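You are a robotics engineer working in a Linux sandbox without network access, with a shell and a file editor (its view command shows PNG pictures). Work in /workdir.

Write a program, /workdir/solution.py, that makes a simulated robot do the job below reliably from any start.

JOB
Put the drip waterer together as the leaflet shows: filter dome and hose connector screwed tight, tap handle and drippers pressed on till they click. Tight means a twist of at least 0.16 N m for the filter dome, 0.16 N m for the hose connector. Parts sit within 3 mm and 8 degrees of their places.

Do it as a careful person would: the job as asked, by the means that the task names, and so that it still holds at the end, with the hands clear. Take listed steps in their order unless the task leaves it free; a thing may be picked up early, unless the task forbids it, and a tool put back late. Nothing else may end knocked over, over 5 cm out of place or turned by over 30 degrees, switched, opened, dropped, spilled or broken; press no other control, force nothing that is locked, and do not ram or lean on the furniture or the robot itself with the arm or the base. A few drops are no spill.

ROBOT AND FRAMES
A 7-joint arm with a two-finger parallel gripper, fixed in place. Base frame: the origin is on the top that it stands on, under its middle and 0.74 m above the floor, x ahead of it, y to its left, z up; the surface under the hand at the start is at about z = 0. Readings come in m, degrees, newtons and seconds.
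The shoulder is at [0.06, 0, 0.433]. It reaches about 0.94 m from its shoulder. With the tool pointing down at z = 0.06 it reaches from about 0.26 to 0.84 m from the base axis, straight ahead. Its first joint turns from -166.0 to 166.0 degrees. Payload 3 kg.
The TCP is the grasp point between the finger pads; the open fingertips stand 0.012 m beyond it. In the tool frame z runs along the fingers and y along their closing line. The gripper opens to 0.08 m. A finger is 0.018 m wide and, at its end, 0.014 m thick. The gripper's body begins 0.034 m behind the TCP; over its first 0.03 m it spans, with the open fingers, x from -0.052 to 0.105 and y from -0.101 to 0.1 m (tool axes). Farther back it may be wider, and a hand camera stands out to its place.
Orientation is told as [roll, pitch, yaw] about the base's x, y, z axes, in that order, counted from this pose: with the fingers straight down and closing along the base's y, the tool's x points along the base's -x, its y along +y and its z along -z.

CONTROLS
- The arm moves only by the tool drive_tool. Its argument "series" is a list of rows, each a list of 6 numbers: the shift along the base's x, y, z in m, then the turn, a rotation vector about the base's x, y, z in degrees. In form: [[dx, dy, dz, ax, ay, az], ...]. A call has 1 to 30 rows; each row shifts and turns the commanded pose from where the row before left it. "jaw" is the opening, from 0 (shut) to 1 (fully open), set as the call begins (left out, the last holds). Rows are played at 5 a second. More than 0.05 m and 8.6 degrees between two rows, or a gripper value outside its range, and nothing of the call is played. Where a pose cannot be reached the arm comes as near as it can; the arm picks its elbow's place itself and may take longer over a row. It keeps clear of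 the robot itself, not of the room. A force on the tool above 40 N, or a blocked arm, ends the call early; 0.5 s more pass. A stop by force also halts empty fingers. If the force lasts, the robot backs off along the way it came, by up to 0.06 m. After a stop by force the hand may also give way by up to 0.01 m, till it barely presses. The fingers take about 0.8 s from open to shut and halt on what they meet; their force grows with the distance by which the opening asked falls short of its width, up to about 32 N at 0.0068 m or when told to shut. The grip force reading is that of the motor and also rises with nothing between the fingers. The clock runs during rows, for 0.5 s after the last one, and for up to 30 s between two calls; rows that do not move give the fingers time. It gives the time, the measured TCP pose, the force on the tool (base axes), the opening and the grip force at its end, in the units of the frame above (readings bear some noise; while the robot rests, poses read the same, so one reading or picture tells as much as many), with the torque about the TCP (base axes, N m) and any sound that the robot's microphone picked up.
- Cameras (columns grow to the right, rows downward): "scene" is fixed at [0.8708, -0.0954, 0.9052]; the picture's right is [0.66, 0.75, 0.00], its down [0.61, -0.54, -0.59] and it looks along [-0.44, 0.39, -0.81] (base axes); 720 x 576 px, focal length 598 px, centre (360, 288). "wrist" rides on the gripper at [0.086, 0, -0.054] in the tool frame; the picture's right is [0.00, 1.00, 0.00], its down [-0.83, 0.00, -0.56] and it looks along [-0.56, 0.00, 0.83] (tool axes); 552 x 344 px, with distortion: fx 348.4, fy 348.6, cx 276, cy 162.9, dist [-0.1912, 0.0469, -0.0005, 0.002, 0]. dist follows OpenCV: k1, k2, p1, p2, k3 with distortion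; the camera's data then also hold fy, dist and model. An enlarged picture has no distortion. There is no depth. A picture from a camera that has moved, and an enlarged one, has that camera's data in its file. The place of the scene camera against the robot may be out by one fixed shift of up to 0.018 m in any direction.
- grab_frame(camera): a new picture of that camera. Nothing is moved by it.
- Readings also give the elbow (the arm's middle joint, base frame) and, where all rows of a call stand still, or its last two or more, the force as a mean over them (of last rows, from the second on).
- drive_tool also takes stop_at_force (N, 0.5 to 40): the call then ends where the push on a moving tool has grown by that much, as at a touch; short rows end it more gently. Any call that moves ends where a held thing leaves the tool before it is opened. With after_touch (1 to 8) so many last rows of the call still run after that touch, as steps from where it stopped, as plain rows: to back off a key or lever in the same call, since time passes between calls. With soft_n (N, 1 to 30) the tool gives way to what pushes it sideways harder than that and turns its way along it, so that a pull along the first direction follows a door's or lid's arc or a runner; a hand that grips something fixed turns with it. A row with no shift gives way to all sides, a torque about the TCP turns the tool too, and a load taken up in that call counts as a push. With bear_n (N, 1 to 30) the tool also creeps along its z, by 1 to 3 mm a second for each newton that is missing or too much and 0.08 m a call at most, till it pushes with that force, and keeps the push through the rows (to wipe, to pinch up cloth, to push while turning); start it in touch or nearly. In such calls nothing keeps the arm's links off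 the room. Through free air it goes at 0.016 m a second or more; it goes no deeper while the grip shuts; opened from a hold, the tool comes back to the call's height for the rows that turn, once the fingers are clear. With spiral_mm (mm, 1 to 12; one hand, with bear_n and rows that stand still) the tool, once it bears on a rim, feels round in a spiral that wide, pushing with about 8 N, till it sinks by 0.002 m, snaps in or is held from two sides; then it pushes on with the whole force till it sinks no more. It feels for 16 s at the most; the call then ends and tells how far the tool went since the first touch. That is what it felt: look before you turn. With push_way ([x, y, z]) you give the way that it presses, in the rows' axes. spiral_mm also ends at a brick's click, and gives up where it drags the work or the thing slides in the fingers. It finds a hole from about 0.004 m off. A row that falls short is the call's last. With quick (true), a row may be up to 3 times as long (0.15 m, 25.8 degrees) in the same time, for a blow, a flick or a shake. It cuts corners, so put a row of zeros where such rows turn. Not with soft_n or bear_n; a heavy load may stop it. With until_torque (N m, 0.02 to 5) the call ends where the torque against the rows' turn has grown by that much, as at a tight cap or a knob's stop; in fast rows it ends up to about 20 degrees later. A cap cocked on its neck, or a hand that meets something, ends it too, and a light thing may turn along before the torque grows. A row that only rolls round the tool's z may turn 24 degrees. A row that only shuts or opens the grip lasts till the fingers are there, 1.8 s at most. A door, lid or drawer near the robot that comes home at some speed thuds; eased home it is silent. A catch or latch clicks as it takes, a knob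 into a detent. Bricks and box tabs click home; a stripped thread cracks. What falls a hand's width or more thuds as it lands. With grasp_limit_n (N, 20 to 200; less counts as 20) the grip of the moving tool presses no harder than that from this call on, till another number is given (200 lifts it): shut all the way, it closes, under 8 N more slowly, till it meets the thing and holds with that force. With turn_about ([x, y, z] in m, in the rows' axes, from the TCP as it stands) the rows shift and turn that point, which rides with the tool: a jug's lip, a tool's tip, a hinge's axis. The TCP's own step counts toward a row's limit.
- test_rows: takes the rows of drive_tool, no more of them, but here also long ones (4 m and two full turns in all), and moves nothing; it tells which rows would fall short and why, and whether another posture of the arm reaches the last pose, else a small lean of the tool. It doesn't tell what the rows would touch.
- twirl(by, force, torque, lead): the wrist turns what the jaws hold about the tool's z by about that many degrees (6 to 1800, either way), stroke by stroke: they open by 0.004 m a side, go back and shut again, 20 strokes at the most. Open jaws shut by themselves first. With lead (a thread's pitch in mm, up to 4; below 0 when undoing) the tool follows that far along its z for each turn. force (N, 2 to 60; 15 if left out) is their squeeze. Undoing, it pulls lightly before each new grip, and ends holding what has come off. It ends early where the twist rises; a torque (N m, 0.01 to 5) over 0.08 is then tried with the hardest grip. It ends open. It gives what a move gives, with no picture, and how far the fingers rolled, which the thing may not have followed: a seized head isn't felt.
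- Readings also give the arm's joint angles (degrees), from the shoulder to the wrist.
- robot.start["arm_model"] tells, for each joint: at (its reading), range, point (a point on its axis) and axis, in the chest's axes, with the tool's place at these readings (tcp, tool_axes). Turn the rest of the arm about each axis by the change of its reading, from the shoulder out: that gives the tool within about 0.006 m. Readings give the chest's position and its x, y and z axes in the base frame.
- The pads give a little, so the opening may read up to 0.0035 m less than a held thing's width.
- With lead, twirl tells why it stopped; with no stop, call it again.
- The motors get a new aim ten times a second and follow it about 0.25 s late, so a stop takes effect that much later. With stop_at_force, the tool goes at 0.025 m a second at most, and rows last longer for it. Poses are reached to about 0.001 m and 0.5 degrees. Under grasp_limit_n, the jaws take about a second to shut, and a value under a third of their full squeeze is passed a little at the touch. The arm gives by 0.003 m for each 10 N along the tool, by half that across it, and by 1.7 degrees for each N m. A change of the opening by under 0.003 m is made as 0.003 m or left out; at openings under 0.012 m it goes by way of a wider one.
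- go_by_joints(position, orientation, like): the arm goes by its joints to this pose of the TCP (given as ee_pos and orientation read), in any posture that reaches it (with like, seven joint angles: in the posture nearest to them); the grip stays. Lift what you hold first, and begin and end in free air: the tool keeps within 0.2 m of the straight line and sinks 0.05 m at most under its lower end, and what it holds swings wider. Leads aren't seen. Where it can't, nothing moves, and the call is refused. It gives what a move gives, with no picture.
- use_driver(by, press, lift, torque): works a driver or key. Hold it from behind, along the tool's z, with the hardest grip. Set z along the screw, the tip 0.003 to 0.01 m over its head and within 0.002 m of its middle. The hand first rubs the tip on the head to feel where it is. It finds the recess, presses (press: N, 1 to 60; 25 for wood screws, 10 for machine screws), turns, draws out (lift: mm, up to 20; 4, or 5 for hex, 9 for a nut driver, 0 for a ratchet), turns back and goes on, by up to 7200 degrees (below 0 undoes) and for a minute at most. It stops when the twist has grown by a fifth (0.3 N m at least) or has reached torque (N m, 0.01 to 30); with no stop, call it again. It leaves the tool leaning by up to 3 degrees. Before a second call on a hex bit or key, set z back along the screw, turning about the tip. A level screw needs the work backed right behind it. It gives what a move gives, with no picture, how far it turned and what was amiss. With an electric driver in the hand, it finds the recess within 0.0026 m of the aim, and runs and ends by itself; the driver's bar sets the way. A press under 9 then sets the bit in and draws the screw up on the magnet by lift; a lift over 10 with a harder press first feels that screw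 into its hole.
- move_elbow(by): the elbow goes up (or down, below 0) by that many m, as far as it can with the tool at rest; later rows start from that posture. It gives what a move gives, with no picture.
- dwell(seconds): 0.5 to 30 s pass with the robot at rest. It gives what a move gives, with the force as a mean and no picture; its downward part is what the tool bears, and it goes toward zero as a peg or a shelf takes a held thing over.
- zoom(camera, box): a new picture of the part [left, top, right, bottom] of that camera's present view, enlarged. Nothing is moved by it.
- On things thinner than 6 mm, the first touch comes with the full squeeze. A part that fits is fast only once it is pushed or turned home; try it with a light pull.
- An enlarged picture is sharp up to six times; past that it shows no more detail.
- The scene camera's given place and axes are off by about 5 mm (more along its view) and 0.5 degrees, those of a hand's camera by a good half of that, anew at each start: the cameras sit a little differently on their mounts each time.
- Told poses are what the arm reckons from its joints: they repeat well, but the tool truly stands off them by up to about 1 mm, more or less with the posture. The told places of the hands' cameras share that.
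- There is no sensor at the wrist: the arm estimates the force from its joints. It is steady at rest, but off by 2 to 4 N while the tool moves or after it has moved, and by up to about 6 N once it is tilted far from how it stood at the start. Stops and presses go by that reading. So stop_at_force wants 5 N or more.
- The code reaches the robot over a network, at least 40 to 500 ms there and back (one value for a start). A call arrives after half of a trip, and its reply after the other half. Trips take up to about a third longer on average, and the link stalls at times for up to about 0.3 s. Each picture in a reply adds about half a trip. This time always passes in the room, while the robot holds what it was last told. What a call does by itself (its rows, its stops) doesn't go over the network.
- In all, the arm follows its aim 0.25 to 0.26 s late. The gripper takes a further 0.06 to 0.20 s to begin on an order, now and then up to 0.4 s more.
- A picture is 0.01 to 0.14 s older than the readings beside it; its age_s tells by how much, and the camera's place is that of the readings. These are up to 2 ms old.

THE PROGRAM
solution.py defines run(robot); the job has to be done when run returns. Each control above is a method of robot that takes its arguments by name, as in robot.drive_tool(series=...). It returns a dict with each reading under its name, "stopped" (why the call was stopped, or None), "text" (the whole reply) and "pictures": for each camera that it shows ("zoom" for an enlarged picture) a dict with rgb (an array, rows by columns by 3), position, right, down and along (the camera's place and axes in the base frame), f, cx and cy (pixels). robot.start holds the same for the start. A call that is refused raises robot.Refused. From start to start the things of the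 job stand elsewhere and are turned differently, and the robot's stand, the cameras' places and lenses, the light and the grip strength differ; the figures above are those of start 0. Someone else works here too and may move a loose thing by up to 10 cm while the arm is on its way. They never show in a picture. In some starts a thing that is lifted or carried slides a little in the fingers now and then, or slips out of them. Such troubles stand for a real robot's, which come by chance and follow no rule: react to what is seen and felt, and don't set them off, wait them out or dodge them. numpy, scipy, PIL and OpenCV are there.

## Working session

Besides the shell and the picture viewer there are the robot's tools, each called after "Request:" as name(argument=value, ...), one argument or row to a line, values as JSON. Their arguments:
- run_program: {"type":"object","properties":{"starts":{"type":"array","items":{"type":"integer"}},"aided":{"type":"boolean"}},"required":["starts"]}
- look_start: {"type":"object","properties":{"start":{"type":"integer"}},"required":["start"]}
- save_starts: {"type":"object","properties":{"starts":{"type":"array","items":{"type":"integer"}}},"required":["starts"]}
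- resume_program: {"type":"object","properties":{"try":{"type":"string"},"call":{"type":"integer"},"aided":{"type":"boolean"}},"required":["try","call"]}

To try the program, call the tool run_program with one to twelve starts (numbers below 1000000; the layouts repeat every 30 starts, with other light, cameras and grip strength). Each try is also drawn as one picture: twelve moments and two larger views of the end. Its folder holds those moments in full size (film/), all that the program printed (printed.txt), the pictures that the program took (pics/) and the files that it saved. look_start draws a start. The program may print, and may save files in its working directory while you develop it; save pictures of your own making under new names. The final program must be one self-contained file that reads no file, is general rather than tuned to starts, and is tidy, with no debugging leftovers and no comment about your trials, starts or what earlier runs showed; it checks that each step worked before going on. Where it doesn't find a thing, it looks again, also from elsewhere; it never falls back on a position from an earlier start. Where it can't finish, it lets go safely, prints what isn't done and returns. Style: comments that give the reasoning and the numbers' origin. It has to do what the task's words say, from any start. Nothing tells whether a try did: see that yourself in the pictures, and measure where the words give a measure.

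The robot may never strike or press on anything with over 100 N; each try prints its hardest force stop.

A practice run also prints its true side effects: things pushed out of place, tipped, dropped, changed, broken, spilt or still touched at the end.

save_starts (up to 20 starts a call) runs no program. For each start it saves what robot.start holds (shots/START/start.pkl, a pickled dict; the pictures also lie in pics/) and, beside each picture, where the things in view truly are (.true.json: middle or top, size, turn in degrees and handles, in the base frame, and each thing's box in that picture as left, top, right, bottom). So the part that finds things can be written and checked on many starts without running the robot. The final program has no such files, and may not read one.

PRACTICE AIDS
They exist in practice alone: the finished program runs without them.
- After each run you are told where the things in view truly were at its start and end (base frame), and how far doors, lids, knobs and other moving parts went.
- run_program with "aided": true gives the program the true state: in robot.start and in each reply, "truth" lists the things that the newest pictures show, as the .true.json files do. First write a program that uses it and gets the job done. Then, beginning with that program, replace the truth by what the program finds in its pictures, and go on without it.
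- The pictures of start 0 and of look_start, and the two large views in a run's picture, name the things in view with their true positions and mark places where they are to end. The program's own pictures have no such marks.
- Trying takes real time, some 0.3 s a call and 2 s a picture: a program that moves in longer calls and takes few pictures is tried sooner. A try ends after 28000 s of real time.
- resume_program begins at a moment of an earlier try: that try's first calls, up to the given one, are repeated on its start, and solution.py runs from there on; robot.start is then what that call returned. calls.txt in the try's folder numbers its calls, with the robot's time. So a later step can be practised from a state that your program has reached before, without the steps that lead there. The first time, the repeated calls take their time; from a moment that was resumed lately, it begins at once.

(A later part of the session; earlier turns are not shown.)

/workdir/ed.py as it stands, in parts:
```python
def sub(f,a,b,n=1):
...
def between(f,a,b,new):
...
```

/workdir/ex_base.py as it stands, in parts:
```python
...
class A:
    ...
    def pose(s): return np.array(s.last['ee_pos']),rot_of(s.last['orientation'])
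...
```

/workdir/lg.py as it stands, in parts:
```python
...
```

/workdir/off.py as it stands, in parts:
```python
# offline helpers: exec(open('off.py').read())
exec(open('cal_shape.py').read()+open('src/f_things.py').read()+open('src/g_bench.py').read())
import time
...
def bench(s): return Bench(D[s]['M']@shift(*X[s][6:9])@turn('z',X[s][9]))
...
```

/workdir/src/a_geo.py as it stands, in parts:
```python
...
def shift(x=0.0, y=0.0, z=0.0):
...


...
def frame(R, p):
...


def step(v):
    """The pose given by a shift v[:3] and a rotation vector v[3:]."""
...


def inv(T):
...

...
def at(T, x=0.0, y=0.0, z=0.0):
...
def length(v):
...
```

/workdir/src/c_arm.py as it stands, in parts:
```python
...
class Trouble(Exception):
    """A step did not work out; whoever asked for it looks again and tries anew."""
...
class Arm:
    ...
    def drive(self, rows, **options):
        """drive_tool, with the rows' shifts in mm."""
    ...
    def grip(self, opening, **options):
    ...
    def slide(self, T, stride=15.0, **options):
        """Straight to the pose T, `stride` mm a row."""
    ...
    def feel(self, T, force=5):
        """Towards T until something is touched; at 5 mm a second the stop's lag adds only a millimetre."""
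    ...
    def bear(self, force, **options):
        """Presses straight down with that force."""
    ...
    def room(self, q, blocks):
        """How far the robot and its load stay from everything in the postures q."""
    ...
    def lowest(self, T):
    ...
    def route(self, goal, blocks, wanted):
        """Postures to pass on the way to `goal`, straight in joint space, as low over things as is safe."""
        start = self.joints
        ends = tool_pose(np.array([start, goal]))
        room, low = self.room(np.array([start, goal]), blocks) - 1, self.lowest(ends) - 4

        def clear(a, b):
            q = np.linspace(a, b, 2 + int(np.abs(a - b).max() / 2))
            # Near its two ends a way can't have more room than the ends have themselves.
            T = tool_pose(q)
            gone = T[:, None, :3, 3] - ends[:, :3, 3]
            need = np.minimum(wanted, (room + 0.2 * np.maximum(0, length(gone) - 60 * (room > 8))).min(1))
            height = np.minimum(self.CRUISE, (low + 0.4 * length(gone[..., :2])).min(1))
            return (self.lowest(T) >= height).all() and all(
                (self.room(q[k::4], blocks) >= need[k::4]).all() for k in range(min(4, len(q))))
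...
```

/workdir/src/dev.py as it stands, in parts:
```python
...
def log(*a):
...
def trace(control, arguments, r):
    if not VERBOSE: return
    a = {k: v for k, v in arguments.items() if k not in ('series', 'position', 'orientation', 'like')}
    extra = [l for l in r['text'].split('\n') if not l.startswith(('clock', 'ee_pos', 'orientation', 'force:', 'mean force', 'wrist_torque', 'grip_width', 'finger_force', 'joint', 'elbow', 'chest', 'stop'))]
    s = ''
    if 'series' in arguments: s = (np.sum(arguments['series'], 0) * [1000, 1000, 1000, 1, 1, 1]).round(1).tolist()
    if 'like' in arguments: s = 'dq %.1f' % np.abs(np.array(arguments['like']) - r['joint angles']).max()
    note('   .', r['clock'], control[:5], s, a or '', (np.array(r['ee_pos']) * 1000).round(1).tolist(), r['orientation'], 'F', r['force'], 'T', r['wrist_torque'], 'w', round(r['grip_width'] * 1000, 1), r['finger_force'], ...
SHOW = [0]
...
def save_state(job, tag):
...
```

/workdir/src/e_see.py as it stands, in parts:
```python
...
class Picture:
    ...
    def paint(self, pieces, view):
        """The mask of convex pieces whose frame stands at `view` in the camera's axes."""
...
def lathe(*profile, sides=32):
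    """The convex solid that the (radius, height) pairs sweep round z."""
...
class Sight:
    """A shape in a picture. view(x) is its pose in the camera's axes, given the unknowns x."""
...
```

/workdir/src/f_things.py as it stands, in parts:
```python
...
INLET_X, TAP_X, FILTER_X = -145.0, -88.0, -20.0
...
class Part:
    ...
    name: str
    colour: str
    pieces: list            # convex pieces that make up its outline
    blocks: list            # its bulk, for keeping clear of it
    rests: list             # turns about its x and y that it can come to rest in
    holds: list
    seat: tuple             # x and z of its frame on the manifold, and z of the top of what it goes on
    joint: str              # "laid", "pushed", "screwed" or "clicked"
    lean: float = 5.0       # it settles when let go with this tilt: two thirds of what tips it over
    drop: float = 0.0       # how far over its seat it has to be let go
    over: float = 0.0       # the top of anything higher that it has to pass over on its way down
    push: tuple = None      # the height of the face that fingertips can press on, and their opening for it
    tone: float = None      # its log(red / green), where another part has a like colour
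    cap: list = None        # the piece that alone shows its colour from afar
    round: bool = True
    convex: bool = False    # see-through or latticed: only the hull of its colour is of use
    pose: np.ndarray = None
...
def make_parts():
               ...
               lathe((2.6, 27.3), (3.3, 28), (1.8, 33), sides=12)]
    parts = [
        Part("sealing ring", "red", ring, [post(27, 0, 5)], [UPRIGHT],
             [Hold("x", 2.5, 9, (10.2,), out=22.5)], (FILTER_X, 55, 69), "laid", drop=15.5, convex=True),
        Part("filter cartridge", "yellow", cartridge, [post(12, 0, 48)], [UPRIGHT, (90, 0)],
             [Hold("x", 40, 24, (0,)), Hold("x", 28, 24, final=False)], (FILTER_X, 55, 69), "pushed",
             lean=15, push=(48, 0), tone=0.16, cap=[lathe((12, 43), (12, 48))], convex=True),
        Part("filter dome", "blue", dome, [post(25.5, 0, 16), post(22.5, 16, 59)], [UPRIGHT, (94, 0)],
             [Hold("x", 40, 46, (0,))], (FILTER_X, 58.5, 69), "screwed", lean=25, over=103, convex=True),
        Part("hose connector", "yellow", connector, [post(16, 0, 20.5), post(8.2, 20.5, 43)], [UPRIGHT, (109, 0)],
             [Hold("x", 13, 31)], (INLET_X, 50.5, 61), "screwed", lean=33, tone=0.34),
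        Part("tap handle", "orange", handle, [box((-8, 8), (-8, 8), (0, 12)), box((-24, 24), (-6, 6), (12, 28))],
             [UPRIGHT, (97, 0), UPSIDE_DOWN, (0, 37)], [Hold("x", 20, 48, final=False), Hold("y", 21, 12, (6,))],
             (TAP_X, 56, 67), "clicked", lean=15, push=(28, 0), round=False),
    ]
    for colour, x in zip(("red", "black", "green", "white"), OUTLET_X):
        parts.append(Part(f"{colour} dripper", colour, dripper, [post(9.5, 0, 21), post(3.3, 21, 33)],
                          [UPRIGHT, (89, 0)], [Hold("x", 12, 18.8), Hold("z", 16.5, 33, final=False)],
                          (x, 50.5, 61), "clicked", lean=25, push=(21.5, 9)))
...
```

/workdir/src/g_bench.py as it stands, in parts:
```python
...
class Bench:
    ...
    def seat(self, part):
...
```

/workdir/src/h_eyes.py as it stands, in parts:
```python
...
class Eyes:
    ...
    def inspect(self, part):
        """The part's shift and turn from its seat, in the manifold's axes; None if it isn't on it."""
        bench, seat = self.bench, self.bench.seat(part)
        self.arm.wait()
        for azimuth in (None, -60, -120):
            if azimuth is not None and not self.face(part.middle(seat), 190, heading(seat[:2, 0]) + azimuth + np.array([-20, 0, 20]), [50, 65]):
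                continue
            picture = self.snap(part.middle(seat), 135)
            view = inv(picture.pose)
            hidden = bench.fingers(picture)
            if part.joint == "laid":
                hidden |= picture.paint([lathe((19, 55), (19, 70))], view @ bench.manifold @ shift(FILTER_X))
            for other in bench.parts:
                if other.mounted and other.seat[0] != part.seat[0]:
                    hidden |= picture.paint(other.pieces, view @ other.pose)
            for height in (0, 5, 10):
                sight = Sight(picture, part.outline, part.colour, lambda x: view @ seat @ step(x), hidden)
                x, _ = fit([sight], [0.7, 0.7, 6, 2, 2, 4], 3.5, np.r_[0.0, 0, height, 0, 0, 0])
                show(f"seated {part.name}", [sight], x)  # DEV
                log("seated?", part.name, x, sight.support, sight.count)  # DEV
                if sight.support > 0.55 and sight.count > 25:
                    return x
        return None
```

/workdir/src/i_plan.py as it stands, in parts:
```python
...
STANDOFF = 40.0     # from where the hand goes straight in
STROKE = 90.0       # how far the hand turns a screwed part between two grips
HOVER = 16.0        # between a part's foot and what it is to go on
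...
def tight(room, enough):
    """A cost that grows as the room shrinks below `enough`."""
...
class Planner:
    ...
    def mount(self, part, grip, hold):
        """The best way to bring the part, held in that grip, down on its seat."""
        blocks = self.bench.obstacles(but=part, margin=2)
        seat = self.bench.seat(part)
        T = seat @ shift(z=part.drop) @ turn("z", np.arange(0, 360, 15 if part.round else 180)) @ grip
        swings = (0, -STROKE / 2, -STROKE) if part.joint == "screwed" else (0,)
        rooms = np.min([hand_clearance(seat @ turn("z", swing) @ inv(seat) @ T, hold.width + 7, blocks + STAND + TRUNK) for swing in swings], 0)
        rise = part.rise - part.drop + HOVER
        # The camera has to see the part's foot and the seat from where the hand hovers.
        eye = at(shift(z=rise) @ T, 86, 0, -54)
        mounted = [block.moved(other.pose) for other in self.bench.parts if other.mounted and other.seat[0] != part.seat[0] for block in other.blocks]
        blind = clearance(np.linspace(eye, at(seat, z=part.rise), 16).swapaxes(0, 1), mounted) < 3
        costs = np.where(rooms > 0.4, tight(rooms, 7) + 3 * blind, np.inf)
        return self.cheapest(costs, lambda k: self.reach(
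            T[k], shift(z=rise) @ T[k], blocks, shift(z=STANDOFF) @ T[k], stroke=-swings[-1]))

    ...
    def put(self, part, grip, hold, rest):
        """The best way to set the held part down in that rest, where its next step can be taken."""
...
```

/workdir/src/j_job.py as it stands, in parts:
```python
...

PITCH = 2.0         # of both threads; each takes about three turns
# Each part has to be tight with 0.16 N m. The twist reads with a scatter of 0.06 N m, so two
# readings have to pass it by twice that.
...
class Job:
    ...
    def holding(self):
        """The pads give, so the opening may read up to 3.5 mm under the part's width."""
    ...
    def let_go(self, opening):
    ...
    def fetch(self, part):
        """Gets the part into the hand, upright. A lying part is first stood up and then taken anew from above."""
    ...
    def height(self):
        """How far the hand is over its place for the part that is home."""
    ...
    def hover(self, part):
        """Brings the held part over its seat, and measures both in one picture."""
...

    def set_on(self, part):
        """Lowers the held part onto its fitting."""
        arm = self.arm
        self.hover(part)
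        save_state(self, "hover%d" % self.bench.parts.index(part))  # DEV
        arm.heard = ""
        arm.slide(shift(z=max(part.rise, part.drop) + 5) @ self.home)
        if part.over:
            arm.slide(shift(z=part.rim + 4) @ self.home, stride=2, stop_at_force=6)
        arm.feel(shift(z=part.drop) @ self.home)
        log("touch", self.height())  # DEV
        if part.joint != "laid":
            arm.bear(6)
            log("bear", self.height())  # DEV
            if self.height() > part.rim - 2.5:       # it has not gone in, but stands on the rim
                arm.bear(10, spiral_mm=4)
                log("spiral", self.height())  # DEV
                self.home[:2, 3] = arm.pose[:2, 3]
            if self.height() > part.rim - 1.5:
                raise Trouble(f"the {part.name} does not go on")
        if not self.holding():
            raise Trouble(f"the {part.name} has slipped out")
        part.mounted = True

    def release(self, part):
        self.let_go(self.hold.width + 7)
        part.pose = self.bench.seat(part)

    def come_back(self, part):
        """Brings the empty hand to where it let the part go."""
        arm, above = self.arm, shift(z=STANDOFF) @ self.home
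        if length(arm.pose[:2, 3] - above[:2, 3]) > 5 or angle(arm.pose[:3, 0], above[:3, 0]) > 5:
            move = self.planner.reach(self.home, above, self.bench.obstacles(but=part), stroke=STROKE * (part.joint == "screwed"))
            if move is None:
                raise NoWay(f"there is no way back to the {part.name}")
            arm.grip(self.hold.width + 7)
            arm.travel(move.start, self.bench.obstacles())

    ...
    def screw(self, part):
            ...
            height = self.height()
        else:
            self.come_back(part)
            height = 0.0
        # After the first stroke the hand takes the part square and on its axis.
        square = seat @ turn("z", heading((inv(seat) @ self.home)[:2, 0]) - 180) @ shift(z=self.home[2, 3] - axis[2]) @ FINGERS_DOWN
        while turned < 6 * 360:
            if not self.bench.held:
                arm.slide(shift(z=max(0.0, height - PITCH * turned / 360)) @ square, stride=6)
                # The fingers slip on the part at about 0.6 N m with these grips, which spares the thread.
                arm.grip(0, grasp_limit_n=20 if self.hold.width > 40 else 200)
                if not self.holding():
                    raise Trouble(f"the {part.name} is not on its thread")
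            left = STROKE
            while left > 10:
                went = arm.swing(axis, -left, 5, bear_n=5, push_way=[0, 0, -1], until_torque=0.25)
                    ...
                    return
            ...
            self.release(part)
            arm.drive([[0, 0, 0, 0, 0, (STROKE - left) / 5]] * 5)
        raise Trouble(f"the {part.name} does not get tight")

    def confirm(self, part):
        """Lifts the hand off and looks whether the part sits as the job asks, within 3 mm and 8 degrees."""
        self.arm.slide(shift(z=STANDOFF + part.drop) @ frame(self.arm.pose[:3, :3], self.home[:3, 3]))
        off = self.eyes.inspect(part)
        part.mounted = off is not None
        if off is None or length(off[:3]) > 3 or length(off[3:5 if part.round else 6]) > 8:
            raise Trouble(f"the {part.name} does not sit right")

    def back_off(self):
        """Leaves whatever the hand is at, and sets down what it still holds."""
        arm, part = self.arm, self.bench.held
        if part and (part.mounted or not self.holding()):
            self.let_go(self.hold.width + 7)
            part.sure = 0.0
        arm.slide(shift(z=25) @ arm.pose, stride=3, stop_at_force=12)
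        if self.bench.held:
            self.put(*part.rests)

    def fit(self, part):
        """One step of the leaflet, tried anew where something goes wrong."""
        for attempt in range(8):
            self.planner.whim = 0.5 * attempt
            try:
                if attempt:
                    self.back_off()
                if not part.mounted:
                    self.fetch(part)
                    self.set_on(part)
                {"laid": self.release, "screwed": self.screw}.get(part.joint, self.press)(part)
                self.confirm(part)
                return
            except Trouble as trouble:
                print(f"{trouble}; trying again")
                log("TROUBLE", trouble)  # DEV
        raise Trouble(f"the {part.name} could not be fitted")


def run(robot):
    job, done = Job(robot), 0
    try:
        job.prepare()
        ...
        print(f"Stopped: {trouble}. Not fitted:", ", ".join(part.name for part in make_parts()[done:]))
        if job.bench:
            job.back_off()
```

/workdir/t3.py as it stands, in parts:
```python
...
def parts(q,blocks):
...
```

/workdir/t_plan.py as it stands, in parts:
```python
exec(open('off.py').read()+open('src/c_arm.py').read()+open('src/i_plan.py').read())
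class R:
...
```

View /workdir/v/a.png

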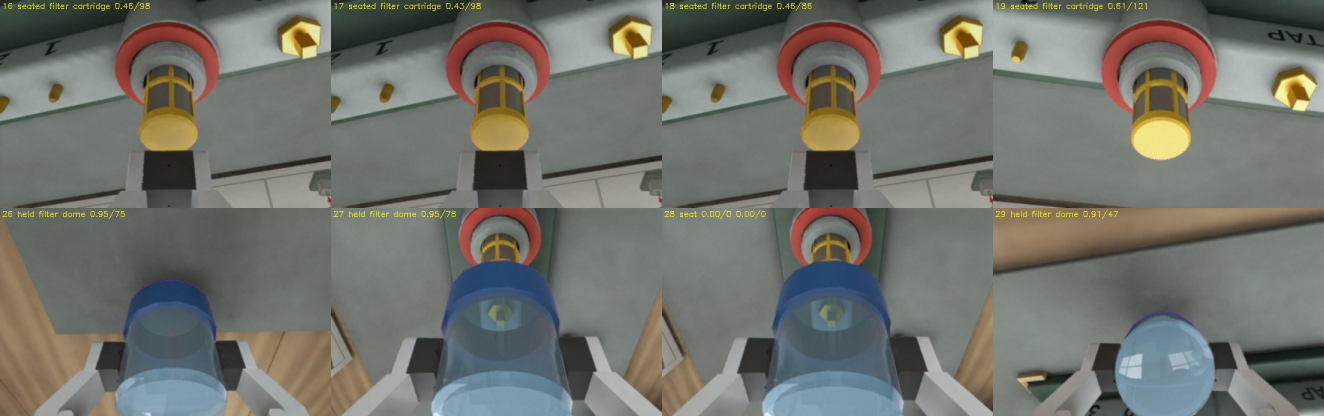

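```bash
cd /workdir && cat > /tmp/e1.py <<'EOF'
from ed import *
J='src/j_job.py'
sub(J,'''PITCH = 2.0         # of both threads; each takes about three turns
''','')
between(J,'''    def set_on(self, part):''','''    def release(self, part):''','''    def set_on(self, part):
        """Lowers the held part onto its fitting."""
        arm = self.arm
        self.hover(part)
        save_state(self, "hover%d" % self.bench.parts.index(part))  # DEV
        arm.heard = ""
        arm.slide(shift(z=max(part.rise, part.drop) + 5) @ self.home)
        if part.over:
            arm.slide(shift(z=part.rim + 4) @ self.home, stride=2, stop_at_force=8)
        arm.feel(shift(z=part.drop) @ self.home)
        log("touch", self.height())  # DEV
        if part.joint != "laid":
            arm.bear(6)
            log("bear", self.height())  # DEV
            if self.height() > part.rim - 2.5:       # it may be standing on the rim
                outcome = arm.bear(10, spiral_mm=4)["stopped"] or ""
                log("spiral", self.height(), outcome)  # DEV
                self.home[:2, 3] = arm.pose[:2, 3]
                # The dome's thread begins right at the rim, so there only the sideways feel can tell.
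                caught = part.pitch and "it sank" in outcome and self.height() < part.rim + 6
                if self.height() > part.rim - 2.5 and not caught and self.lift_off(part):
                    raise Trouble(f"the {part.name} does not go on")
        if not self.holding():
            raise Trouble(f"the {part.name} has slipped out")
        part.mounted = True

    def lift_off(self, part):
        """Draws the held part straight up from its seat. False if the fitting holds on to it."""
        # Ceasing to push already changes the force by up to 10 N; the rest is a light pull.
        for _ in range(2):
            self.arm.slide(shift(z=part.rise + HOVER) @ self.home, stride=2, stop_at_force=16)
            log("lift off", self.height())  # DEV
            if self.height() > part.rise + HOVER / 2:
                return True
        return False

''')
sub(J,'''height - PITCH * turned / 360''','''height - part.pitch * turned / 360''',0)
sub(J,'''            arm.drive([[0, 0, 0, 0, 0, (STROKE - left) / 5]] * 5)
''','''            arm.drive([[0, 0, 0.4, 0, 0, (STROKE - left) / 5]] * 5)       # back, and up by what the push had added
''')
between(J,'''    def confirm(self, part):''','''def run(robot):''','''    def confirm(self, part):
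        """Lifts the hand off and looks whether the part sits as the job asks, within 3 mm and 8 degrees."""
        self.arm.slide(shift(z=STANDOFF + part.drop) @ frame(self.arm.pose[:3, :3], self.home[:3, 3]))
        off = self.look_at_seat(part)
        if off is None or length(off[:3]) > 3 or length(off[3:5 if part.round else 6]) > 8:
            raise Trouble(f"the {part.name} does not sit right")

    def look_at_seat(self, part):
        off = self.eyes.inspect(part)
        if off is None:
            part.mounted, part.sure = False, 0.0
        return off

    def back_off(self):
        """Leaves whatever the hand is at, and sets down what it still holds."""
        arm, part = self.arm, self.bench.held
        if part and self.holding() and not part.mounted and self.at_seat(part):
            part.mounted = not self.lift_off(part)
        if part and (part.mounted or not self.holding()):
            self.let_go(self.hold.width + 7)
            part.pose, part.sure = (self.bench.seat(part), 1.0) if part.mounted else (part.pose, 0.0)
        if arm.lowest(arm.pose) < 125:          # 8 mm over the highest thing on the bench, the mounted dome
            arm.slide(arm.pose @ shift(z=-25), stride=3, stop_at_force=25)
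        if self.bench.held:
            self.put(*part.rests)

    def at_seat(self, part):
        off = at(inv(self.bench.seat(part)) @ self.arm.pose @ inv(self.bench.grip))
        return length(off[:2]) < 10 and off[2] < part.rise + HOVER / 2

    def fit(self, part):
        """One step of the leaflet, tried anew where something goes wrong."""
        for attempt in range(8):
            self.planner.whim = 0.5 * attempt
            try:
                if attempt:
                    self.back_off()
                    if part.mounted:
                        self.look_at_seat(part)
                if not part.mounted:
                    self.fetch(part)
                    self.set_on(part)
                {"laid": self.release, "screwed": self.screw}.get(part.joint, self.press)(part)
                self.confirm(part)
                return
            except Trouble as trouble:
                print(f"{trouble}; trying again")
                log("TROUBLE", trouble)  # DEV
        raise Trouble(f"the {part.name} could not be fitted")

    def leave(self):
        """Ends with an empty hand, well above the work."""
        arm = self.arm
        try:
            if self.bench and self.bench.held:
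                self.back_off()
        except Trouble:
            if self.bench.held:         # there is no planned way down, so it goes straight down until it touches
                arm.slide(shift(z=-arm.lowest(arm.pose)) @ arm.pose, stride=3, stop_at_force=6)
                self.let_go(self.hold.opening)
        arm.slide(shift(z=max(0.0, 180 - arm.lowest(arm.pose))) @ arm.pose, stride=5, stop_at_force=20)
        arm.grip(80)


''')
sub(J,'''        if job.bench:
            job.back_off()''','''    job.leave()''')
F='src/f_things.py'
sub(F,'''    lean: float = 5.0 ''','''    pitch: float = 0.0      # of its thread; both threads take three turns
    lean: float = 5.0 ''')
sub(F,'''"screwed", lean=25, over=103''','''"screwed", pitch=3.0, lean=25, over=103''')
sub(F,'''"screwed", lean=33''','''"screwed", pitch=1.7, lean=33''')
P='src/i_plan.py'
sub(P,'''        costs = np.where(rooms > 0.4, tight(rooms, 7) + 3 * blind, np.inf)''','''        lengthwise = (T[:, :3, 0] @ seat[:3, 0]) ** 4         # then the part hides the fittings that tell where the seat is
        costs = np.where(rooms > 0.4, tight(rooms, 7) + 3 * blind + lengthwise, np.inf)''')
E='src/h_eyes.py'
sub(E,'''                hidden |= picture.paint([lathe((19, 55), (19, 70))], view @ bench.manifold @ shift(FILTER_X))
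''','''                hidden |= picture.paint([lathe((19, 55), (19, 70))], view @ bench.manifold @ shift(FILTER_X))
            outline = part.cap or part.outline        # the cartridge's foot is out of sight in the bore
''')
sub(E,'''sight = Sight(picture, part.outline, part.colour, lambda x: view @ seat @ step(x), hidden)''','''sight = Sight(picture, outline, part.colour, lambda x: view @ seat @ step(x), hidden)''')
C='src/c_arm.py'
sub(C,'''        room, low = self.room(np.array([start, goal]), blocks) - 1, self.lowest(ends) - 4
''','''        room, low = self.room(np.array([start, goal]), blocks) - 1, self.lowest(ends) - 4
        log("route room", room) if room.min() < 0 else 0  # DEV
''')
EOF
python /tmp/e1.py && sed -i "s/(r\['stopped'\] or '')\[:48\]/(r['stopped'] or '')[:110]/" src/dev.py && python build.py && python dm.py 020_start0 'refine_filter_dome' 30 42
```

```text
1813 lines
13
```

View /workdir/v/a.png

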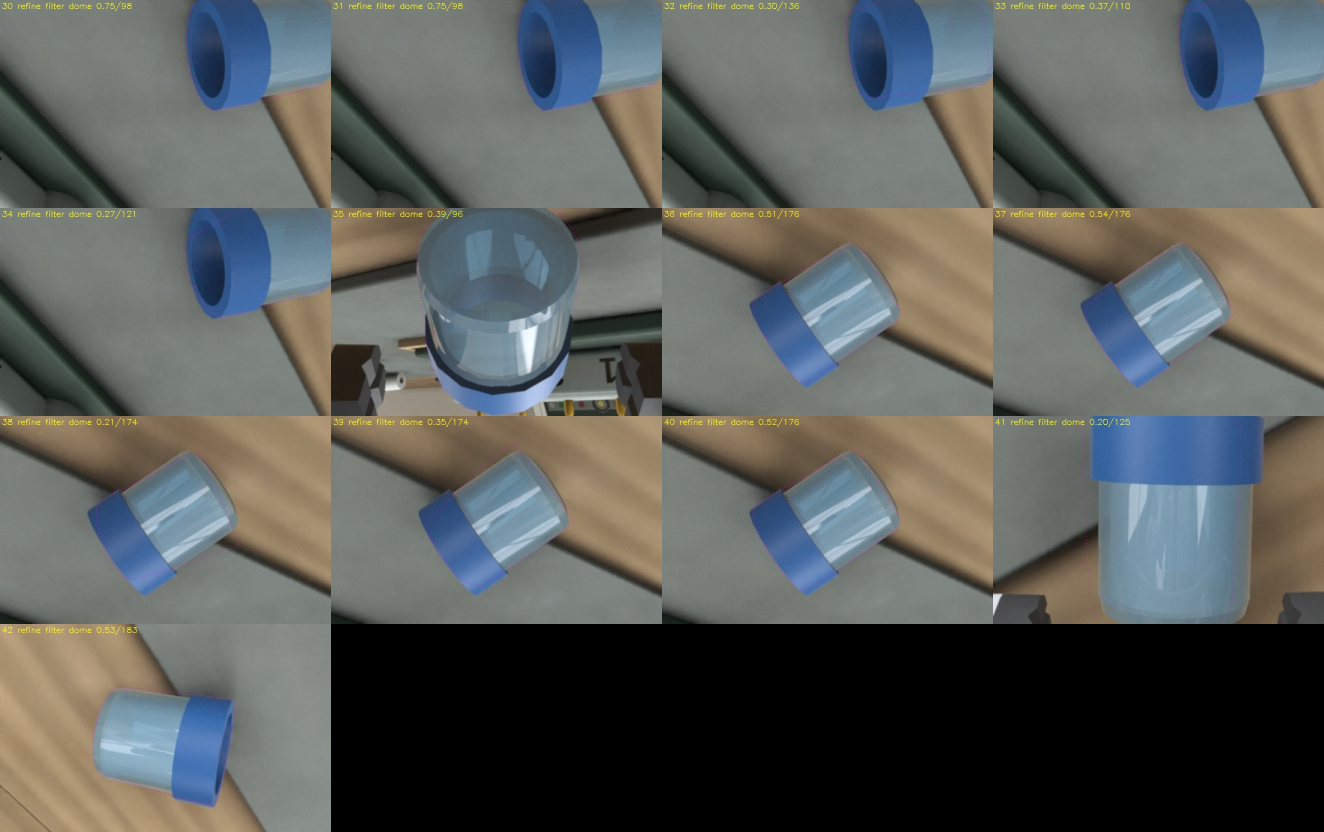

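Request:
run_program(
  starts=[0,2,3,4,5,6],
)

```text
start 0: the program ran to its end; ended at 1250 s after 926 calls; force stops 0; side effects: none; picture: runs/021_start0/film.png
truly, at the start (base frame, m): sealing ring middle [0.19, 0.37, 0.021], turned 0.0 degrees; filter cartridge middle [0.138, 0.43, 0.032], turned 65.0 degrees; filter dome middle [0.079, 0.389, 0.038], turned -7.0 degrees; hose connector middle [0.255, 0.229, 0.021], turned 42.0 degrees; tap handle middle [0.69, 0.203, 0.016], turned 43.0 degrees; red dripper middle [0.72, 0.319, 0.018], turned 126.0 degrees; black dripper middle [0.703, 0.414, 0.018], turned 0.0 degrees; green dripper middle [0.823, 0.364, 0.018], turned -11.0 degrees; white dripper middle [0.787, 0.412, 0.018], turned -9.0 degrees; waterer leaflet middle [0.44, 0.585, 0.134], turned 0.0 degrees; drip manifold middle [0.44, 0.31, 0.039], turned 0.0 degrees; watering board middle [0.44, 0.315, 0.009], turned 0.0 degrees
truly, at the end (base frame, m): sealing ring middle [0.42, 0.312, 0.056], turned 88.0 degrees; filter dome middle [0.42, 0.311, 0.088], turned -80.0 degrees; hose connector middle [0.295, 0.311, 0.072], turned -178.0 degrees; tap handle middle [0.352, 0.311, 0.07], turned -180.0 degrees; red dripper middle [0.486, 0.311, 0.067], turned 74.0 degrees; black dripper middle [0.521, 0.311, 0.067], turned 72.0 degrees; green dripper middle [0.556, 0.311, 0.067], turned -138.0 degrees; white dripper middle [0.591, 0.311, 0.067], turned -102.0 degrees; drip manifold middle [0.44, 0.311, 0.039], turned 0.0 degrees; watering board middle [0.441, 0.315, 0.009], turned 0.0 degrees; waterer leaflet middle [0.44, 0.585, 0.134], turned 0.0 degrees
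the white dripper has shifted in the fingers; trying again
The drip waterer is put together.

start 2: the program ran to its end; ended at 1317 s after 877 calls; force stops 0; side effects: none; picture: runs/021_start2/film.png
truly, at the start (base frame, m): sealing ring middle [0.37, -0.09, 0.021], turned -90.0 degrees; filter cartridge middle [0.45, -0.215, 0.032], turned -161.0 degrees; filter dome middle [0.319, 0.043, 0.038], turned -179.0 degrees; hose connector middle [0.06, -0.255, 0.013], turned -83.0 degrees; tap handle middle [0.171, -0.257, 0.016], turned 150.0 degrees; red dripper middle [0.262, -0.705, 0.018], turned -123.0 degrees; black dripper middle [0.448, -0.664, 0.018], turned 24.0 degrees; green dripper middle [0.464, -0.573, 0.018], turned -70.0 degrees; white dripper middle [0.3, -0.651, 0.018], turned -48.0 degrees; drip manifold middle [0.31, -0.34, 0.039], turned -90.0 degrees; watering board middle [0.315, -0.34, 0.009], turned -90.0 degrees
truly, at the end (base frame, m): sealing ring middle [0.31, -0.322, 0.056], turned -178.0 degrees; filter dome middle [0.31, -0.321, 0.088], turned -112.0 degrees; hose connector middle [0.31, -0.196, 0.072], turned -117.0 degrees; tap handle middle [0.31, -0.253, 0.07], turned 90.0 degrees; red dripper middle [0.31, -0.387, 0.067], turned 32.0 degrees; black dripper middle [0.31, -0.422, 0.067], turned -79.0 degrees; green dripper middle [0.31, -0.457, 0.067], turned -164.0 degrees; white dripper middle [0.31, -0.492, 0.067], turned -154.0 degrees; drip manifold middle [0.31, -0.341, 0.039], turned -90.0 degrees; watering board middle [0.315, -0.341, 0.009], turned -90.0 degrees; waterer leaflet middle [0.586, -0.34, 0.134], turned -90.0 degrees
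truly, parts that move: right window sash turns from 0 (shut) to 80 (open) degrees: 0 at the start, 0 to 0 on the way, 0 at the end
The drip waterer is put together.

start 3: the program ran to its end; ended at 1111 s after 853 calls; force stops 0; side effects: none; picture: runs/021_start3/film.png
truly, at the start (base frame, m): sealing ring middle [0.37, 0.11, 0.021], turned -90.0 degrees; filter cartridge middle [0.449, 0.024, 0.032], turned 19.0 degrees; filter dome middle [0.285, 0.217, 0.038], turned -170.0 degrees; hose connector middle [0.188, 0.084, 0.021], turned 163.0 degrees; tap handle middle [0.199, -0.295, 0.016], turned -114.0 degrees; red dripper middle [0.448, -0.381, 0.018], turned -35.0 degrees; black dripper middle [0.408, -0.498, 0.018], turned 103.0 degrees; green dripper middle [0.277, -0.535, 0.018], turned 144.0 degrees; white dripper middle [0.396, -0.379, 0.018], turned 58.0 degrees; waterer leaflet middle [0.586, -0.14, 0.134], turned -90.0 degrees; drip manifold middle [0.31, -0.14, 0.039], turned -90.0 degrees; watering board middle [0.315, -0.14, 0.009], turned -90.0 degrees
truly, at the end (base frame, m): sealing ring middle [0.311, -0.121, 0.056], turned -148.0 degrees; filter dome middle [0.31, -0.12, 0.088], turned 77.0 degrees; hose connector middle [0.31, 0.005, 0.072], turned -36.0 degrees; tap handle middle [0.31, -0.052, 0.07], turned -90.0 degrees; red dripper middle [0.31, -0.186, 0.067], turned -73.0 degrees; black dripper middle [0.31, -0.221, 0.067], turned -92.0 degrees; green dripper middle [0.31, -0.256, 0.067], turned -64.0 degrees; white dripper middle [0.31, -0.291, 0.067], turned 116.0 degrees; drip manifold middle [0.31, -0.14, 0.039], turned -90.0 degrees; watering board middle [0.315, -0.14, 0.009], turned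 -90.0 degrees; waterer leaflet middle [0.586, -0.14, 0.134], turned -90.0 degrees
the arm was stopped on its way: the held thing left the tool; the commanded pose is now the measured one; trying again
things have moved round the black dripper; trying again
The drip waterer is put together.

start 4: the program ran to its end; ended at 782 s after 440 calls; force stops 0; side effects: none; picture: runs/021_start4/film.png
truly, at the start (base frame, m): sealing ring middle [0.19, 0.37, 0.021], turned 0.0 degrees; filter cartridge middle [0.079, 0.368, 0.032], turned 16.0 degrees; filter dome middle [0.12, 0.29, 0.038], turned 0.0 degrees; hose connector middle [0.497, 0.158, 0.021], turned 17.0 degrees; tap handle middle [0.583, 0.129, 0.01], turned 130.0 degrees; red dripper middle [0.808, 0.396, 0.018], turned 47.0 degrees; black dripper middle [0.676, 0.39, 0.018], turned 63.0 degrees; green dripper middle [0.675, 0.45, 0.018], turned -23.0 degrees; white dripper middle [0.667, 0.294, 0.018], turned 29.0 degrees; drip manifold middle [0.44, 0.31, 0.039], turned 0.0 degrees; watering board middle [0.44, 0.315, 0.009], turned 0.0 degrees
truly, at the end (base frame, m): sealing ring middle [0.419, 0.309, 0.056], turned 88.0 degrees; filter dome middle [0.42, 0.309, 0.088], turned -172.0 degrees; tap handle middle [0.583, 0.129, 0.01], turned 129.0 degrees; red dripper middle [0.808, 0.396, 0.018], turned 47.0 degrees; black dripper middle [0.676, 0.39, 0.018], turned 63.0 degrees; green dripper middle [0.676, 0.45, 0.018], turned -23.0 degrees; white dripper middle [0.668, 0.294, 0.018], turned 29.0 degrees; drip manifold middle [0.44, 0.309, 0.039], turned 0.0 degrees; watering board middle [0.44, 0.315, 0.009], turned 0.0 degrees
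the tap handle can't be reached; trying again
the tap handle can't be reached; trying again
the tap handle can't be reached; trying again
the tap handle can't be reached; trying again
the tap handle can't be reached; trying again
the tap handle can't be reached; trying again
the tap handle can't be reached; trying again
the tap handle can't be reached; trying again
Stopped: the tap handle could not be fitted. Not fitted: tap handle, red dripper, black dripper, green dripper, white dripper

start 5: the program ran to its end; ended at 1394 s after 945 calls; force stops 1, the hardest at 56 N; side effects: none; picture: runs/021_start5/film.png
truly, at the start (base frame, m): sealing ring middle [0.37, 0.61, 0.021], turned -90.0 degrees; filter cartridge middle [0.426, 0.585, 0.032], turned -106.0 degrees; filter dome middle [0.427, 0.68, 0.038], turned 12.0 degrees; hose connector middle [0.173, 0.441, 0.021], turned -9.0 degrees; tap handle middle [0.11, 0.383, 0.014], turned 111.0 degrees; red dripper middle [0.413, 0.095, 0.018], turned -166.0 degrees; black dripper middle [0.39, 0.054, 0.018], turned 35.0 degrees; green dripper middle [0.311, 0.034, 0.018], turned -151.0 degrees; white dripper middle [0.453, 0.159, 0.018], turned 112.0 degrees; drip manifold middle [0.31, 0.36, 0.039], turned -90.0 degrees; watering board middle [0.315, 0.36, 0.009], turned -90.0 degrees; waterer leaflet middle [0.585, 0.36, 0.134], turned -90.0 degrees
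truly, at the end (base frame, m): sealing ring middle [0.311, 0.382, 0.056], turned -180.0 degrees; filter dome middle [0.311, 0.381, 0.088], turned 91.0 degrees; hose connector middle [0.311, 0.506, 0.072], turned 36.0 degrees; tap handle middle [0.311, 0.449, 0.07], turned 87.0 degrees; red dripper middle [0.311, 0.315, 0.067], turned -144.0 degrees; black dripper middle [0.311, 0.28, 0.067], turned 42.0 degrees; green dripper middle [0.311, 0.245, 0.067], turned -62.0 degrees; white dripper middle [0.311, 0.21, 0.067], turned -130.0 degrees; drip manifold middle [0.311, 0.361, 0.039], turned -90.0 degrees; watering board middle [0.315, 0.361, 0.009], turned -90.0 degrees; waterer leaflet middle [0.585, 0.36, 0.134], turned -90.0 degrees
the tap handle does not go home; trying again
the tap handle does not go home; trying again
the tap handle does not go home; trying again
the tap handle does not go home; trying again
the tap handle does not go home; trying again
the tap handle does not go home; trying again
the tap handle does not go home; trying again
things have moved round the white dripper; trying again
The drip waterer is put together.

start 6: the program ran to its end; ended at 1446 s after 1010 calls; force stops 0; side effects: none; picture: runs/021_start6/film.png
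truly, at the start (base frame, m): sealing ring middle [0.19, 0.37, 0.021], turned 0.0 degrees; filter cartridge middle [0.044, 0.302, 0.032], turned -36.0 degrees; filter dome middle [0.082, 0.368, 0.038], turned 127.0 degrees; hose connector middle [0.385, 0.12, 0.013], turned 22.0 degrees; tap handle middle [0.568, 0.144, 0.014], turned -29.0 degrees; red dripper middle [0.713, 0.252, 0.018], turned -105.0 degrees; black dripper middle [0.702, 0.358, 0.018], turned 82.0 degrees; green dripper middle [0.721, 0.403, 0.018], turned -24.0 degrees; white dripper middle [0.824, 0.252, 0.018], turned 98.0 degrees; waterer leaflet middle [0.44, 0.586, 0.134], turned 0.0 degrees; drip manifold middle [0.44, 0.31, 0.039], turned 0.0 degrees; watering board middle [0.44, 0.315, 0.009], turned 0.0 degrees
truly, at the end (base frame, m): sealing ring middle [0.421, 0.312, 0.056], turned 88.0 degrees; filter dome middle [0.421, 0.311, 0.088], turned -3.0 degrees; hose connector middle [0.296, 0.311, 0.072], turned -106.0 degrees; tap handle middle [0.353, 0.311, 0.07], turned 0.0 degrees; red dripper middle [0.487, 0.311, 0.067], turned -78.0 degrees; black dripper middle [0.522, 0.311, 0.067], turned -91.0 degrees; green dripper middle [0.557, 0.311, 0.067], turned -32.0 degrees; white dripper middle [0.592, 0.311, 0.067], turned -165.0 degrees; drip manifold middle [0.441, 0.311, 0.039], turned 0.0 degrees; watering board middle [0.441, 0.315, 0.009], turned 0.0 degrees; waterer leaflet middle [0.44, 0.586, 0.134], turned 0.0 degrees
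the arm was stopped on its way: the held thing left the tool; the commanded pose is now the measured one; trying again
the hose connector does not sit right; trying again
the white dripper has shifted in the fingers; trying again
The drip waterer is put together.
```

```bash
cd /workdir; for s in 0 2 3 4 5 6; do ls -l --time-style=+%T runs/021_start$s/state_hover0.pkl runs/021_start$s/log.txt | awk '{printf "%s ", $6}'; echo; done; t=$(grep "STATE hover4" runs/021_start5/log.txt | head -1 | awk '{print $4}'); python lg.py 021_start5 $(python -c "print($t-45, $t+75)") | grep -v guess | cut -c1-240
```

```text
01:18:39 00:46:41 
01:18:20 00:47:28 
01:14:48 00:47:00 
01:06:41 00:46:56 
01:21:53 00:46:50 
01:23:25 00:46:45 
in hand tap handle 1.0 [0.67, -0.08, 0.16, 0.07, 0.16, 0.07]
   . 706.4 drive [0,0,-19.8,0,0,0.0]  [181.8,486.0,33.7] [0.1,52.9,119.8] F [-1.4,2.5,3.3] T [-0.04,0.04,0.17] w 47.3 41.6
   . 708.9 drive [-0.3,0.1,-7.4,0,0,0.0] {stop_at_force: 5} [181.5,486.3,28.0] [0.1,52.9,119.8] F [-2.9,2.0,3.9] T [0.17,-0.06,0.19] w 47.3 41.8 stopped in row 9: F
put 8.18 11.14
   . 710.0 drive [0,0,0,0,0,0.0] {jaw: 0.775} [181.6,486.3,28.0] [0.2,52.9,119.8] F [-2.6,2.0,3.4] T [0.18,-0.07,0.19] w 62.2 0.1
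   . 712.7 drive [-15.8,27.7,24.1,0,0,0.0]  [165.6,513.8,52.3] [0.2,52.9,119.9] F [-0.9,0.1,0.4] T [0.04,-0.2,0.1] w 62.2 0.0
   . 718.6 drive [0,0,0,0,0,0.0] {jaw: 1.0} [186.5,460,125.0] [-0.1,0.1,90.0] F [-0.6,-0.4,2.5] T [-0.12,-0.08,0.12] w 80.1 0.1
   . 722.7 drive [0,0,0,0,0,0.0] {jaw: 1.0} [167.9,469.9,124.9] [-0.2,0.2,30.1] F [-2.2,-0.1,2.0] T [0.07,-0.27,0.03] w 80.1 0.1
located tap handle [184.1, 482.84, 22.34] tilt 0.09 heading 162.71
take tap handle y None 9.94 1.35 0
   . 725.4 drive [0,0,0,0,0,0.0] {jaw: 0.325} [167.9,469.9,124.9] [-0.2,0.2,30.1] F [-2.2,-0.1,1.9] T [0.06,-0.28,0.04] w 25.8 0.0
recheck [1.0, 1.0, 1.0] [-0.27, -0.01, -0.01, 0.05, -0.03, -0.0]
   . 730.1 drive [-4.4,-3.1,-31.6,0,0.2,-0.3]  [186.6,483.9,43.0] [0,10.2,30.1] F [-1.1,1.4,1.5] T [-0.08,-0.12,0.12] w 25.8 0.1
   . 732.8 drive [-1.9,-0.6,-7.8,0.1,-0.3,0.3] {stop_at_force: 7} [184.9,483.1,35.0] [0,10.2,30.1] F [-1.2,1.8,1.8] T [-0.18,-0.27,0.06] w 25.8 0.0
pick error [-0.1, -0.31, 0.22, -0.08, 0.31, 0.25]
   . 734.0 drive [0,0,0,0,0,0.0] {jaw: 0,grasp_limit_n: 200} [184.8,483.1,35.0] [-0.1,9.8,30.4] F [-0.6,1.4,1.4] T [-0.04,-0.13,0.01] w 11.2 42.1
   . 735.4 drive [0,0,20,0,0,0.0]  [184.4,483.3,55.5] [-0.1,9.8,30.4] F [-0.5,0.4,1.1] T [-0.08,-0.11,-0.15] w 11.2 42.0
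in hand tap handle 0.91 [0.19, -0.15, 0.33, -0.3, 0.48, -0.16]
in hand tap handle 1.0 [0.21, 0.14, -0.32, -0.04, -0.1, 0.14]
seat [-0.47, -0.14, -0.01] [0.11, 0.06, 0.19] 0.83 29
STATE hover4 clock 741.8
   . 743.2 drive [0.1,0.3,-11.1,-0.1,0,0.3]  [310.3,450.3,98.9] [-0.3,9.8,90.2] F [-0.7,0.7,2.3] T [0.08,-0.22,0.15] w 11.2 42.1
   . 747.5 drive [0.1,0.1,-16.3,-0.1,0,-0.2] {stop_at_force: 5} [310.6,450.7,84.4] [-0.5,10.2,90.1] F [-1.2,0.3,2.8] T [0.01,-0.06,0.14] w 11.2 42.1 stopped in row 18: F
touch 1.84
   . 749.8 drive [0,0,0,0,0,0.0] {bear_n: 6,push_way: [0,0,-1]} [310.6,450.8,84.3] [-0.4,10.2,90.1] F [-1.4,-0.6,5.4] T [0,-0.03,0.14] w 11.2 42.0
bear 1.74
   . 752.0 drive [0,0,0,0,0,0.0] {bear_n: 11,push_way: [0,0,-1]} [310.7,450.9,84.2] [-0.4,10.2,90.1] F [-2.4,-2.6,10.7] T [0.01,0,0.13] w 11.2 41.9
push 11 1.64
   . 754.3 drive [0,0,0,0,0,0.0] {bear_n: 16,push_way: [0,0,-1]} [310.8,451.0,84.1] [-0.4,10.3,90.1] F [-3.4,-4.8,16.0] T [-0.04,0.03,0.13] w 11.2 41.7
push 16 1.54
   . 756.4 drive [0,0,0,0,0,0.0] {jaw: 0.2375} [310.6,450.9,84.3] [-0.4,10.2,90.1] F [-0.7,0.5,1.3] T [-0.02,-0.17,0.04] w 19.2 0.0
   . 757.7 drive [-0.1,0.2,27.5,0.3,0.1,-0.1]  [310.7,450.5,106.3] [-0.3,9.7,90.2] F [-1.1,0.4,0.4] T [0.04,-0.21,-0.08] w 19.2 0.0
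   . 758.8 drive [-0.2,0.6,3.5,-0.2,0,-0.2]  [310.2,451.7,110.0] [-0.4,10.2,90.1] F [-0.4,0.5,0.4] T [-0.07,-0.07,-0.22] w 19.2 0.2
   . 759.9 drive [0,0,0,0,0,0.0] {jaw: 0.0} [310.2,451.6,109.9] [-0.4,10.2,89.8] F [-0.1,0.2,0.4] T [-0.03,0,-0.23] w 0.0 31.2
   . 763.4 drive [0.3,-0.5,-14.1,0.3,0.1,0.2] {stop_at_force: 5} [310,451.2,98.9] [-0.3,9.8,89.8] F [-0.4,1.6,1.4] T [-0.23,-0.08,0.05] w 0.0 31.0 stopped in row 14: F
   . 765.7 drive [0,0,0,0,0,0.0] {bear_n: 15,push_way: [0,0,-1]} [310.3,453.7,97.3] [-0.4,9.3,89.8] F [-2.1,0.9,15.0] T [-0.02,-0.09,-0.03] w 0.0 31.4
press 15 1.55
   . 768.0 drive [0,0,0,0,0,0.0] {bear_n: 22,push_way: [0,0,-1]} [310.4,453.8,97.3] [-0.3,9.3,89.8] F [-3.3,-2.6,21.6] T [-0.03,-0.07,-0.02] w 0.0 31.1
press 22 1.55
   . 770.3 drive [0,0,0,0,0,0.0] {bear_n: 29,push_way: [0,0,-1]} [310.5,453.8,97.2] [-0.3,9.2,89.8] F [-4.5,-5.8,29.3] T [-0.02,-0.03,-0.01] w 0.0 30.9
press 29 1.45
TROUBLE the tap handle does not go home
   . 773.0 drive [-0.1,4.0,24.7,0,0,0.0] {stop_at_force: 25} [310.5,455.2,111.2] [-0.4,9.6,89.8] F [-0.7,0,0.1] T [-0.07,-0.18,-0.2] w 0.0 31.4
seated? tap handle [-0.18, 0.2, 1.12, -0.04, 0.68, -2.31] 0.99 78
   . 775.6 drive [0,-4.1,0.7,-0.3,0.1,0.2]  [310.5,450.9,111.9] [-0.6,10.1,90.2] F [-1.2,2.1,1.8] T [-0.23,-0.07,-0.06] w 0.0 31.0
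   . 776.6 drive [0,0.2,-2.1,0.2,0.3,-0.2]  [310.6,451.0,110.0] [-0.1,10.3,90.3] F [-0.6,0.9,1.1] T [-0.04,-0.05,-0.08] w 0.0 30.9
   . 777.5 drive [0,0,0,0,0,0.0] {jaw: 0.0} [310.6,450.9,110.0] [-0.1,10.3,90.3] F [-0.7,1.0,1.3] T [-0.04,-0.06,-0.07] w 0.0 31.6
   . 781.4 drive [-0.1,0.2,-14.2,0.4,-0.2,-0.2] {stop_at_force: 5} [310.1,451.5,98.8] [-0.4,9.6,89.8] F [-0.1,1.5,2.6] T [-0.12,-0.16,0.13] w 0.0 31.0 stopped in row 16: F
   . 783.6 drive [0,0,0,0,0,0.0] {bear_n: 15,push_way: [0,0,-1]} [310.3,453.2,97.6] [-0.4,9.2,89.9] F [-2.7,-0.2,15.3] T [-0.04,-0.18,0.22] w 0.0 31.0
press 15 1.85
   . 785.9 drive [0,0,0,0,0,0.0] {bear_n: 22,push_way: [0,0,-1]} [310.3,453.3,97.5] [-0.4,9.2,90.0] F [-3.6,-2.5,20.7] T [-0.02,-0.14,0.29] w 0.0 31.4
press 22 1.75
   . 788.2 drive [0,0,0,0,0,0.0] {bear_n: 29,push_way: [0,0,-1]} [310,454.2,97.0] [-0.4,9.0,90.2] F [-5.3,-3.6,27.7] T [0.02,-0.13,0.34] w 0.0 31.5
press 29 1.25
TROUBLE the tap handle does not go home
   . 790.9 drive [-0.2,3.9,24.7,0,0,0.0] {stop_at_force: 25} [309.8,454.5,110.0] [-0.3,9.6,89.8] F [-0.7,1.4,-0.5] T [-0.17,-0.01,-0.2] w 0.0 30.6
seated? tap handle [-0.54, 0.26, 1.42, 0.02, 0.45, -3.11] 0.99 78
   . 793.5 drive [0.7,-3.4,1.9,-0.3,0,0.2]  [310.5,450.9,112.0] [-0.5,10.1,89.8] F [-1.4,1.1,1.7] T [-0.11,-0.09,-0.07] w 0.0 31.8
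   . 794.6 drive [0,0.2,-2.2,0.2,0.2,0.2]  [310.5,451.9,109.8] [-0.3,9.6,90.3] F [0.2,0.9,3.0] T [-0.03,0,0.01] w 0.0 31.0
   . 795.5 drive [0,0,0,0,0,0.0] {jaw: 0.0} [310.5,451.8,109.9] [-0.3,9.6,90.3] F [0.2,1.0,3.0] T [-0.04,0,0.02] w 0.0 31.3
   . 799.3 drive [0,-0.7,-14.1,-0.3,0,-0.3] {stop_at_force: 5} [310.6,452.2,98.9] [-0.4,9.9,89.9] F [-0.6,0.6,1.9] T [-0.05,-0.14,0.15] w 0.0 31.7 stopped in row 16: F
   . 801.6 drive [0,0,0,0,0,0.0] {bear_n: 15,push_way: [0,0,-1]} [310.9,453.9,97.9] [-0.5,9.6,90.0] F [-1.3,-2.2,13.1] T [0.12,-0.21,0.15] w 0.0 31.5
press 15 2.15
   . 803.9 drive [0,0,0,0,0,0.0] {bear_n: 22,push_way: [0,0,-1]} [310.9,454.1,97.6] [-0.5,9.4,90.2] F [-2.6,-2.5,18.9] T [0.14,-0.17,0.19] w 0.0 31.4
press 22 1.85
   . 806.2 drive [0,0,0,0,0,0.0] {bear_n: 29,push_way: [0,0,-1]} [310.5,454.7,97.1] [-0.5,9.3,90.3] F [-4.9,-4.6,27.4] T [0.19,-0.15,0.24] w 0.0 30.9
press 29 1.35
TROUBLE the tap handle does not go home
   . 807.3 drive [-0.2,4.0,24.7,0,0,0.0] {stop_at_force: 25} [310.7,455.0,98.9] [-0.6,9.6,90.2] F [-0.6,0.7,2.6] T [0,-0.14,0.02] w 0.0 31.4 stopped in row 2: F
seated? tap handle [-0.15, 0.6, 1.5, 0.07, 0.32, -1.42] 0.95 63
   . 809.9 drive [-0.1,-2.9,13.0,-0.3,0.4,-0.3]  [310.4,451.2,112.1] [-0.3,10.2,89.7] F [-0.7,1.6,1.3] T [-0.13,-0.04,-0.03] w 0.0 31.6
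   . 811.0 drive [0.1,-0.1,-2.3,0.3,0,0.3]  [310,451.8,109.6] [-0.2,9.9,90.1] F [-1.4,1.0,2.5] T [-0.06,-0.16,0.1] w 0.0 30.8
   . 811.9 drive [0,0,0,0,0,0.0] {jaw: 0.0} [310,451.7,109.6] [-0.2,9.9,90.1] F [-1.4,0.8,2.4] T [-0.03,-0.15,0.11] w 0.0 30.9
   . 815.4 drive [0.5,-0.6,-13.8,0,-0.1,-0.1] {stop_at_force: 5} [310.4,451.9,98.9] [-0.2,9.9,90.1] F [0.6,0.1,2.1] T [0.01,-0.07,0.08] w 0.0 31.0 stopped in row 14: F
```

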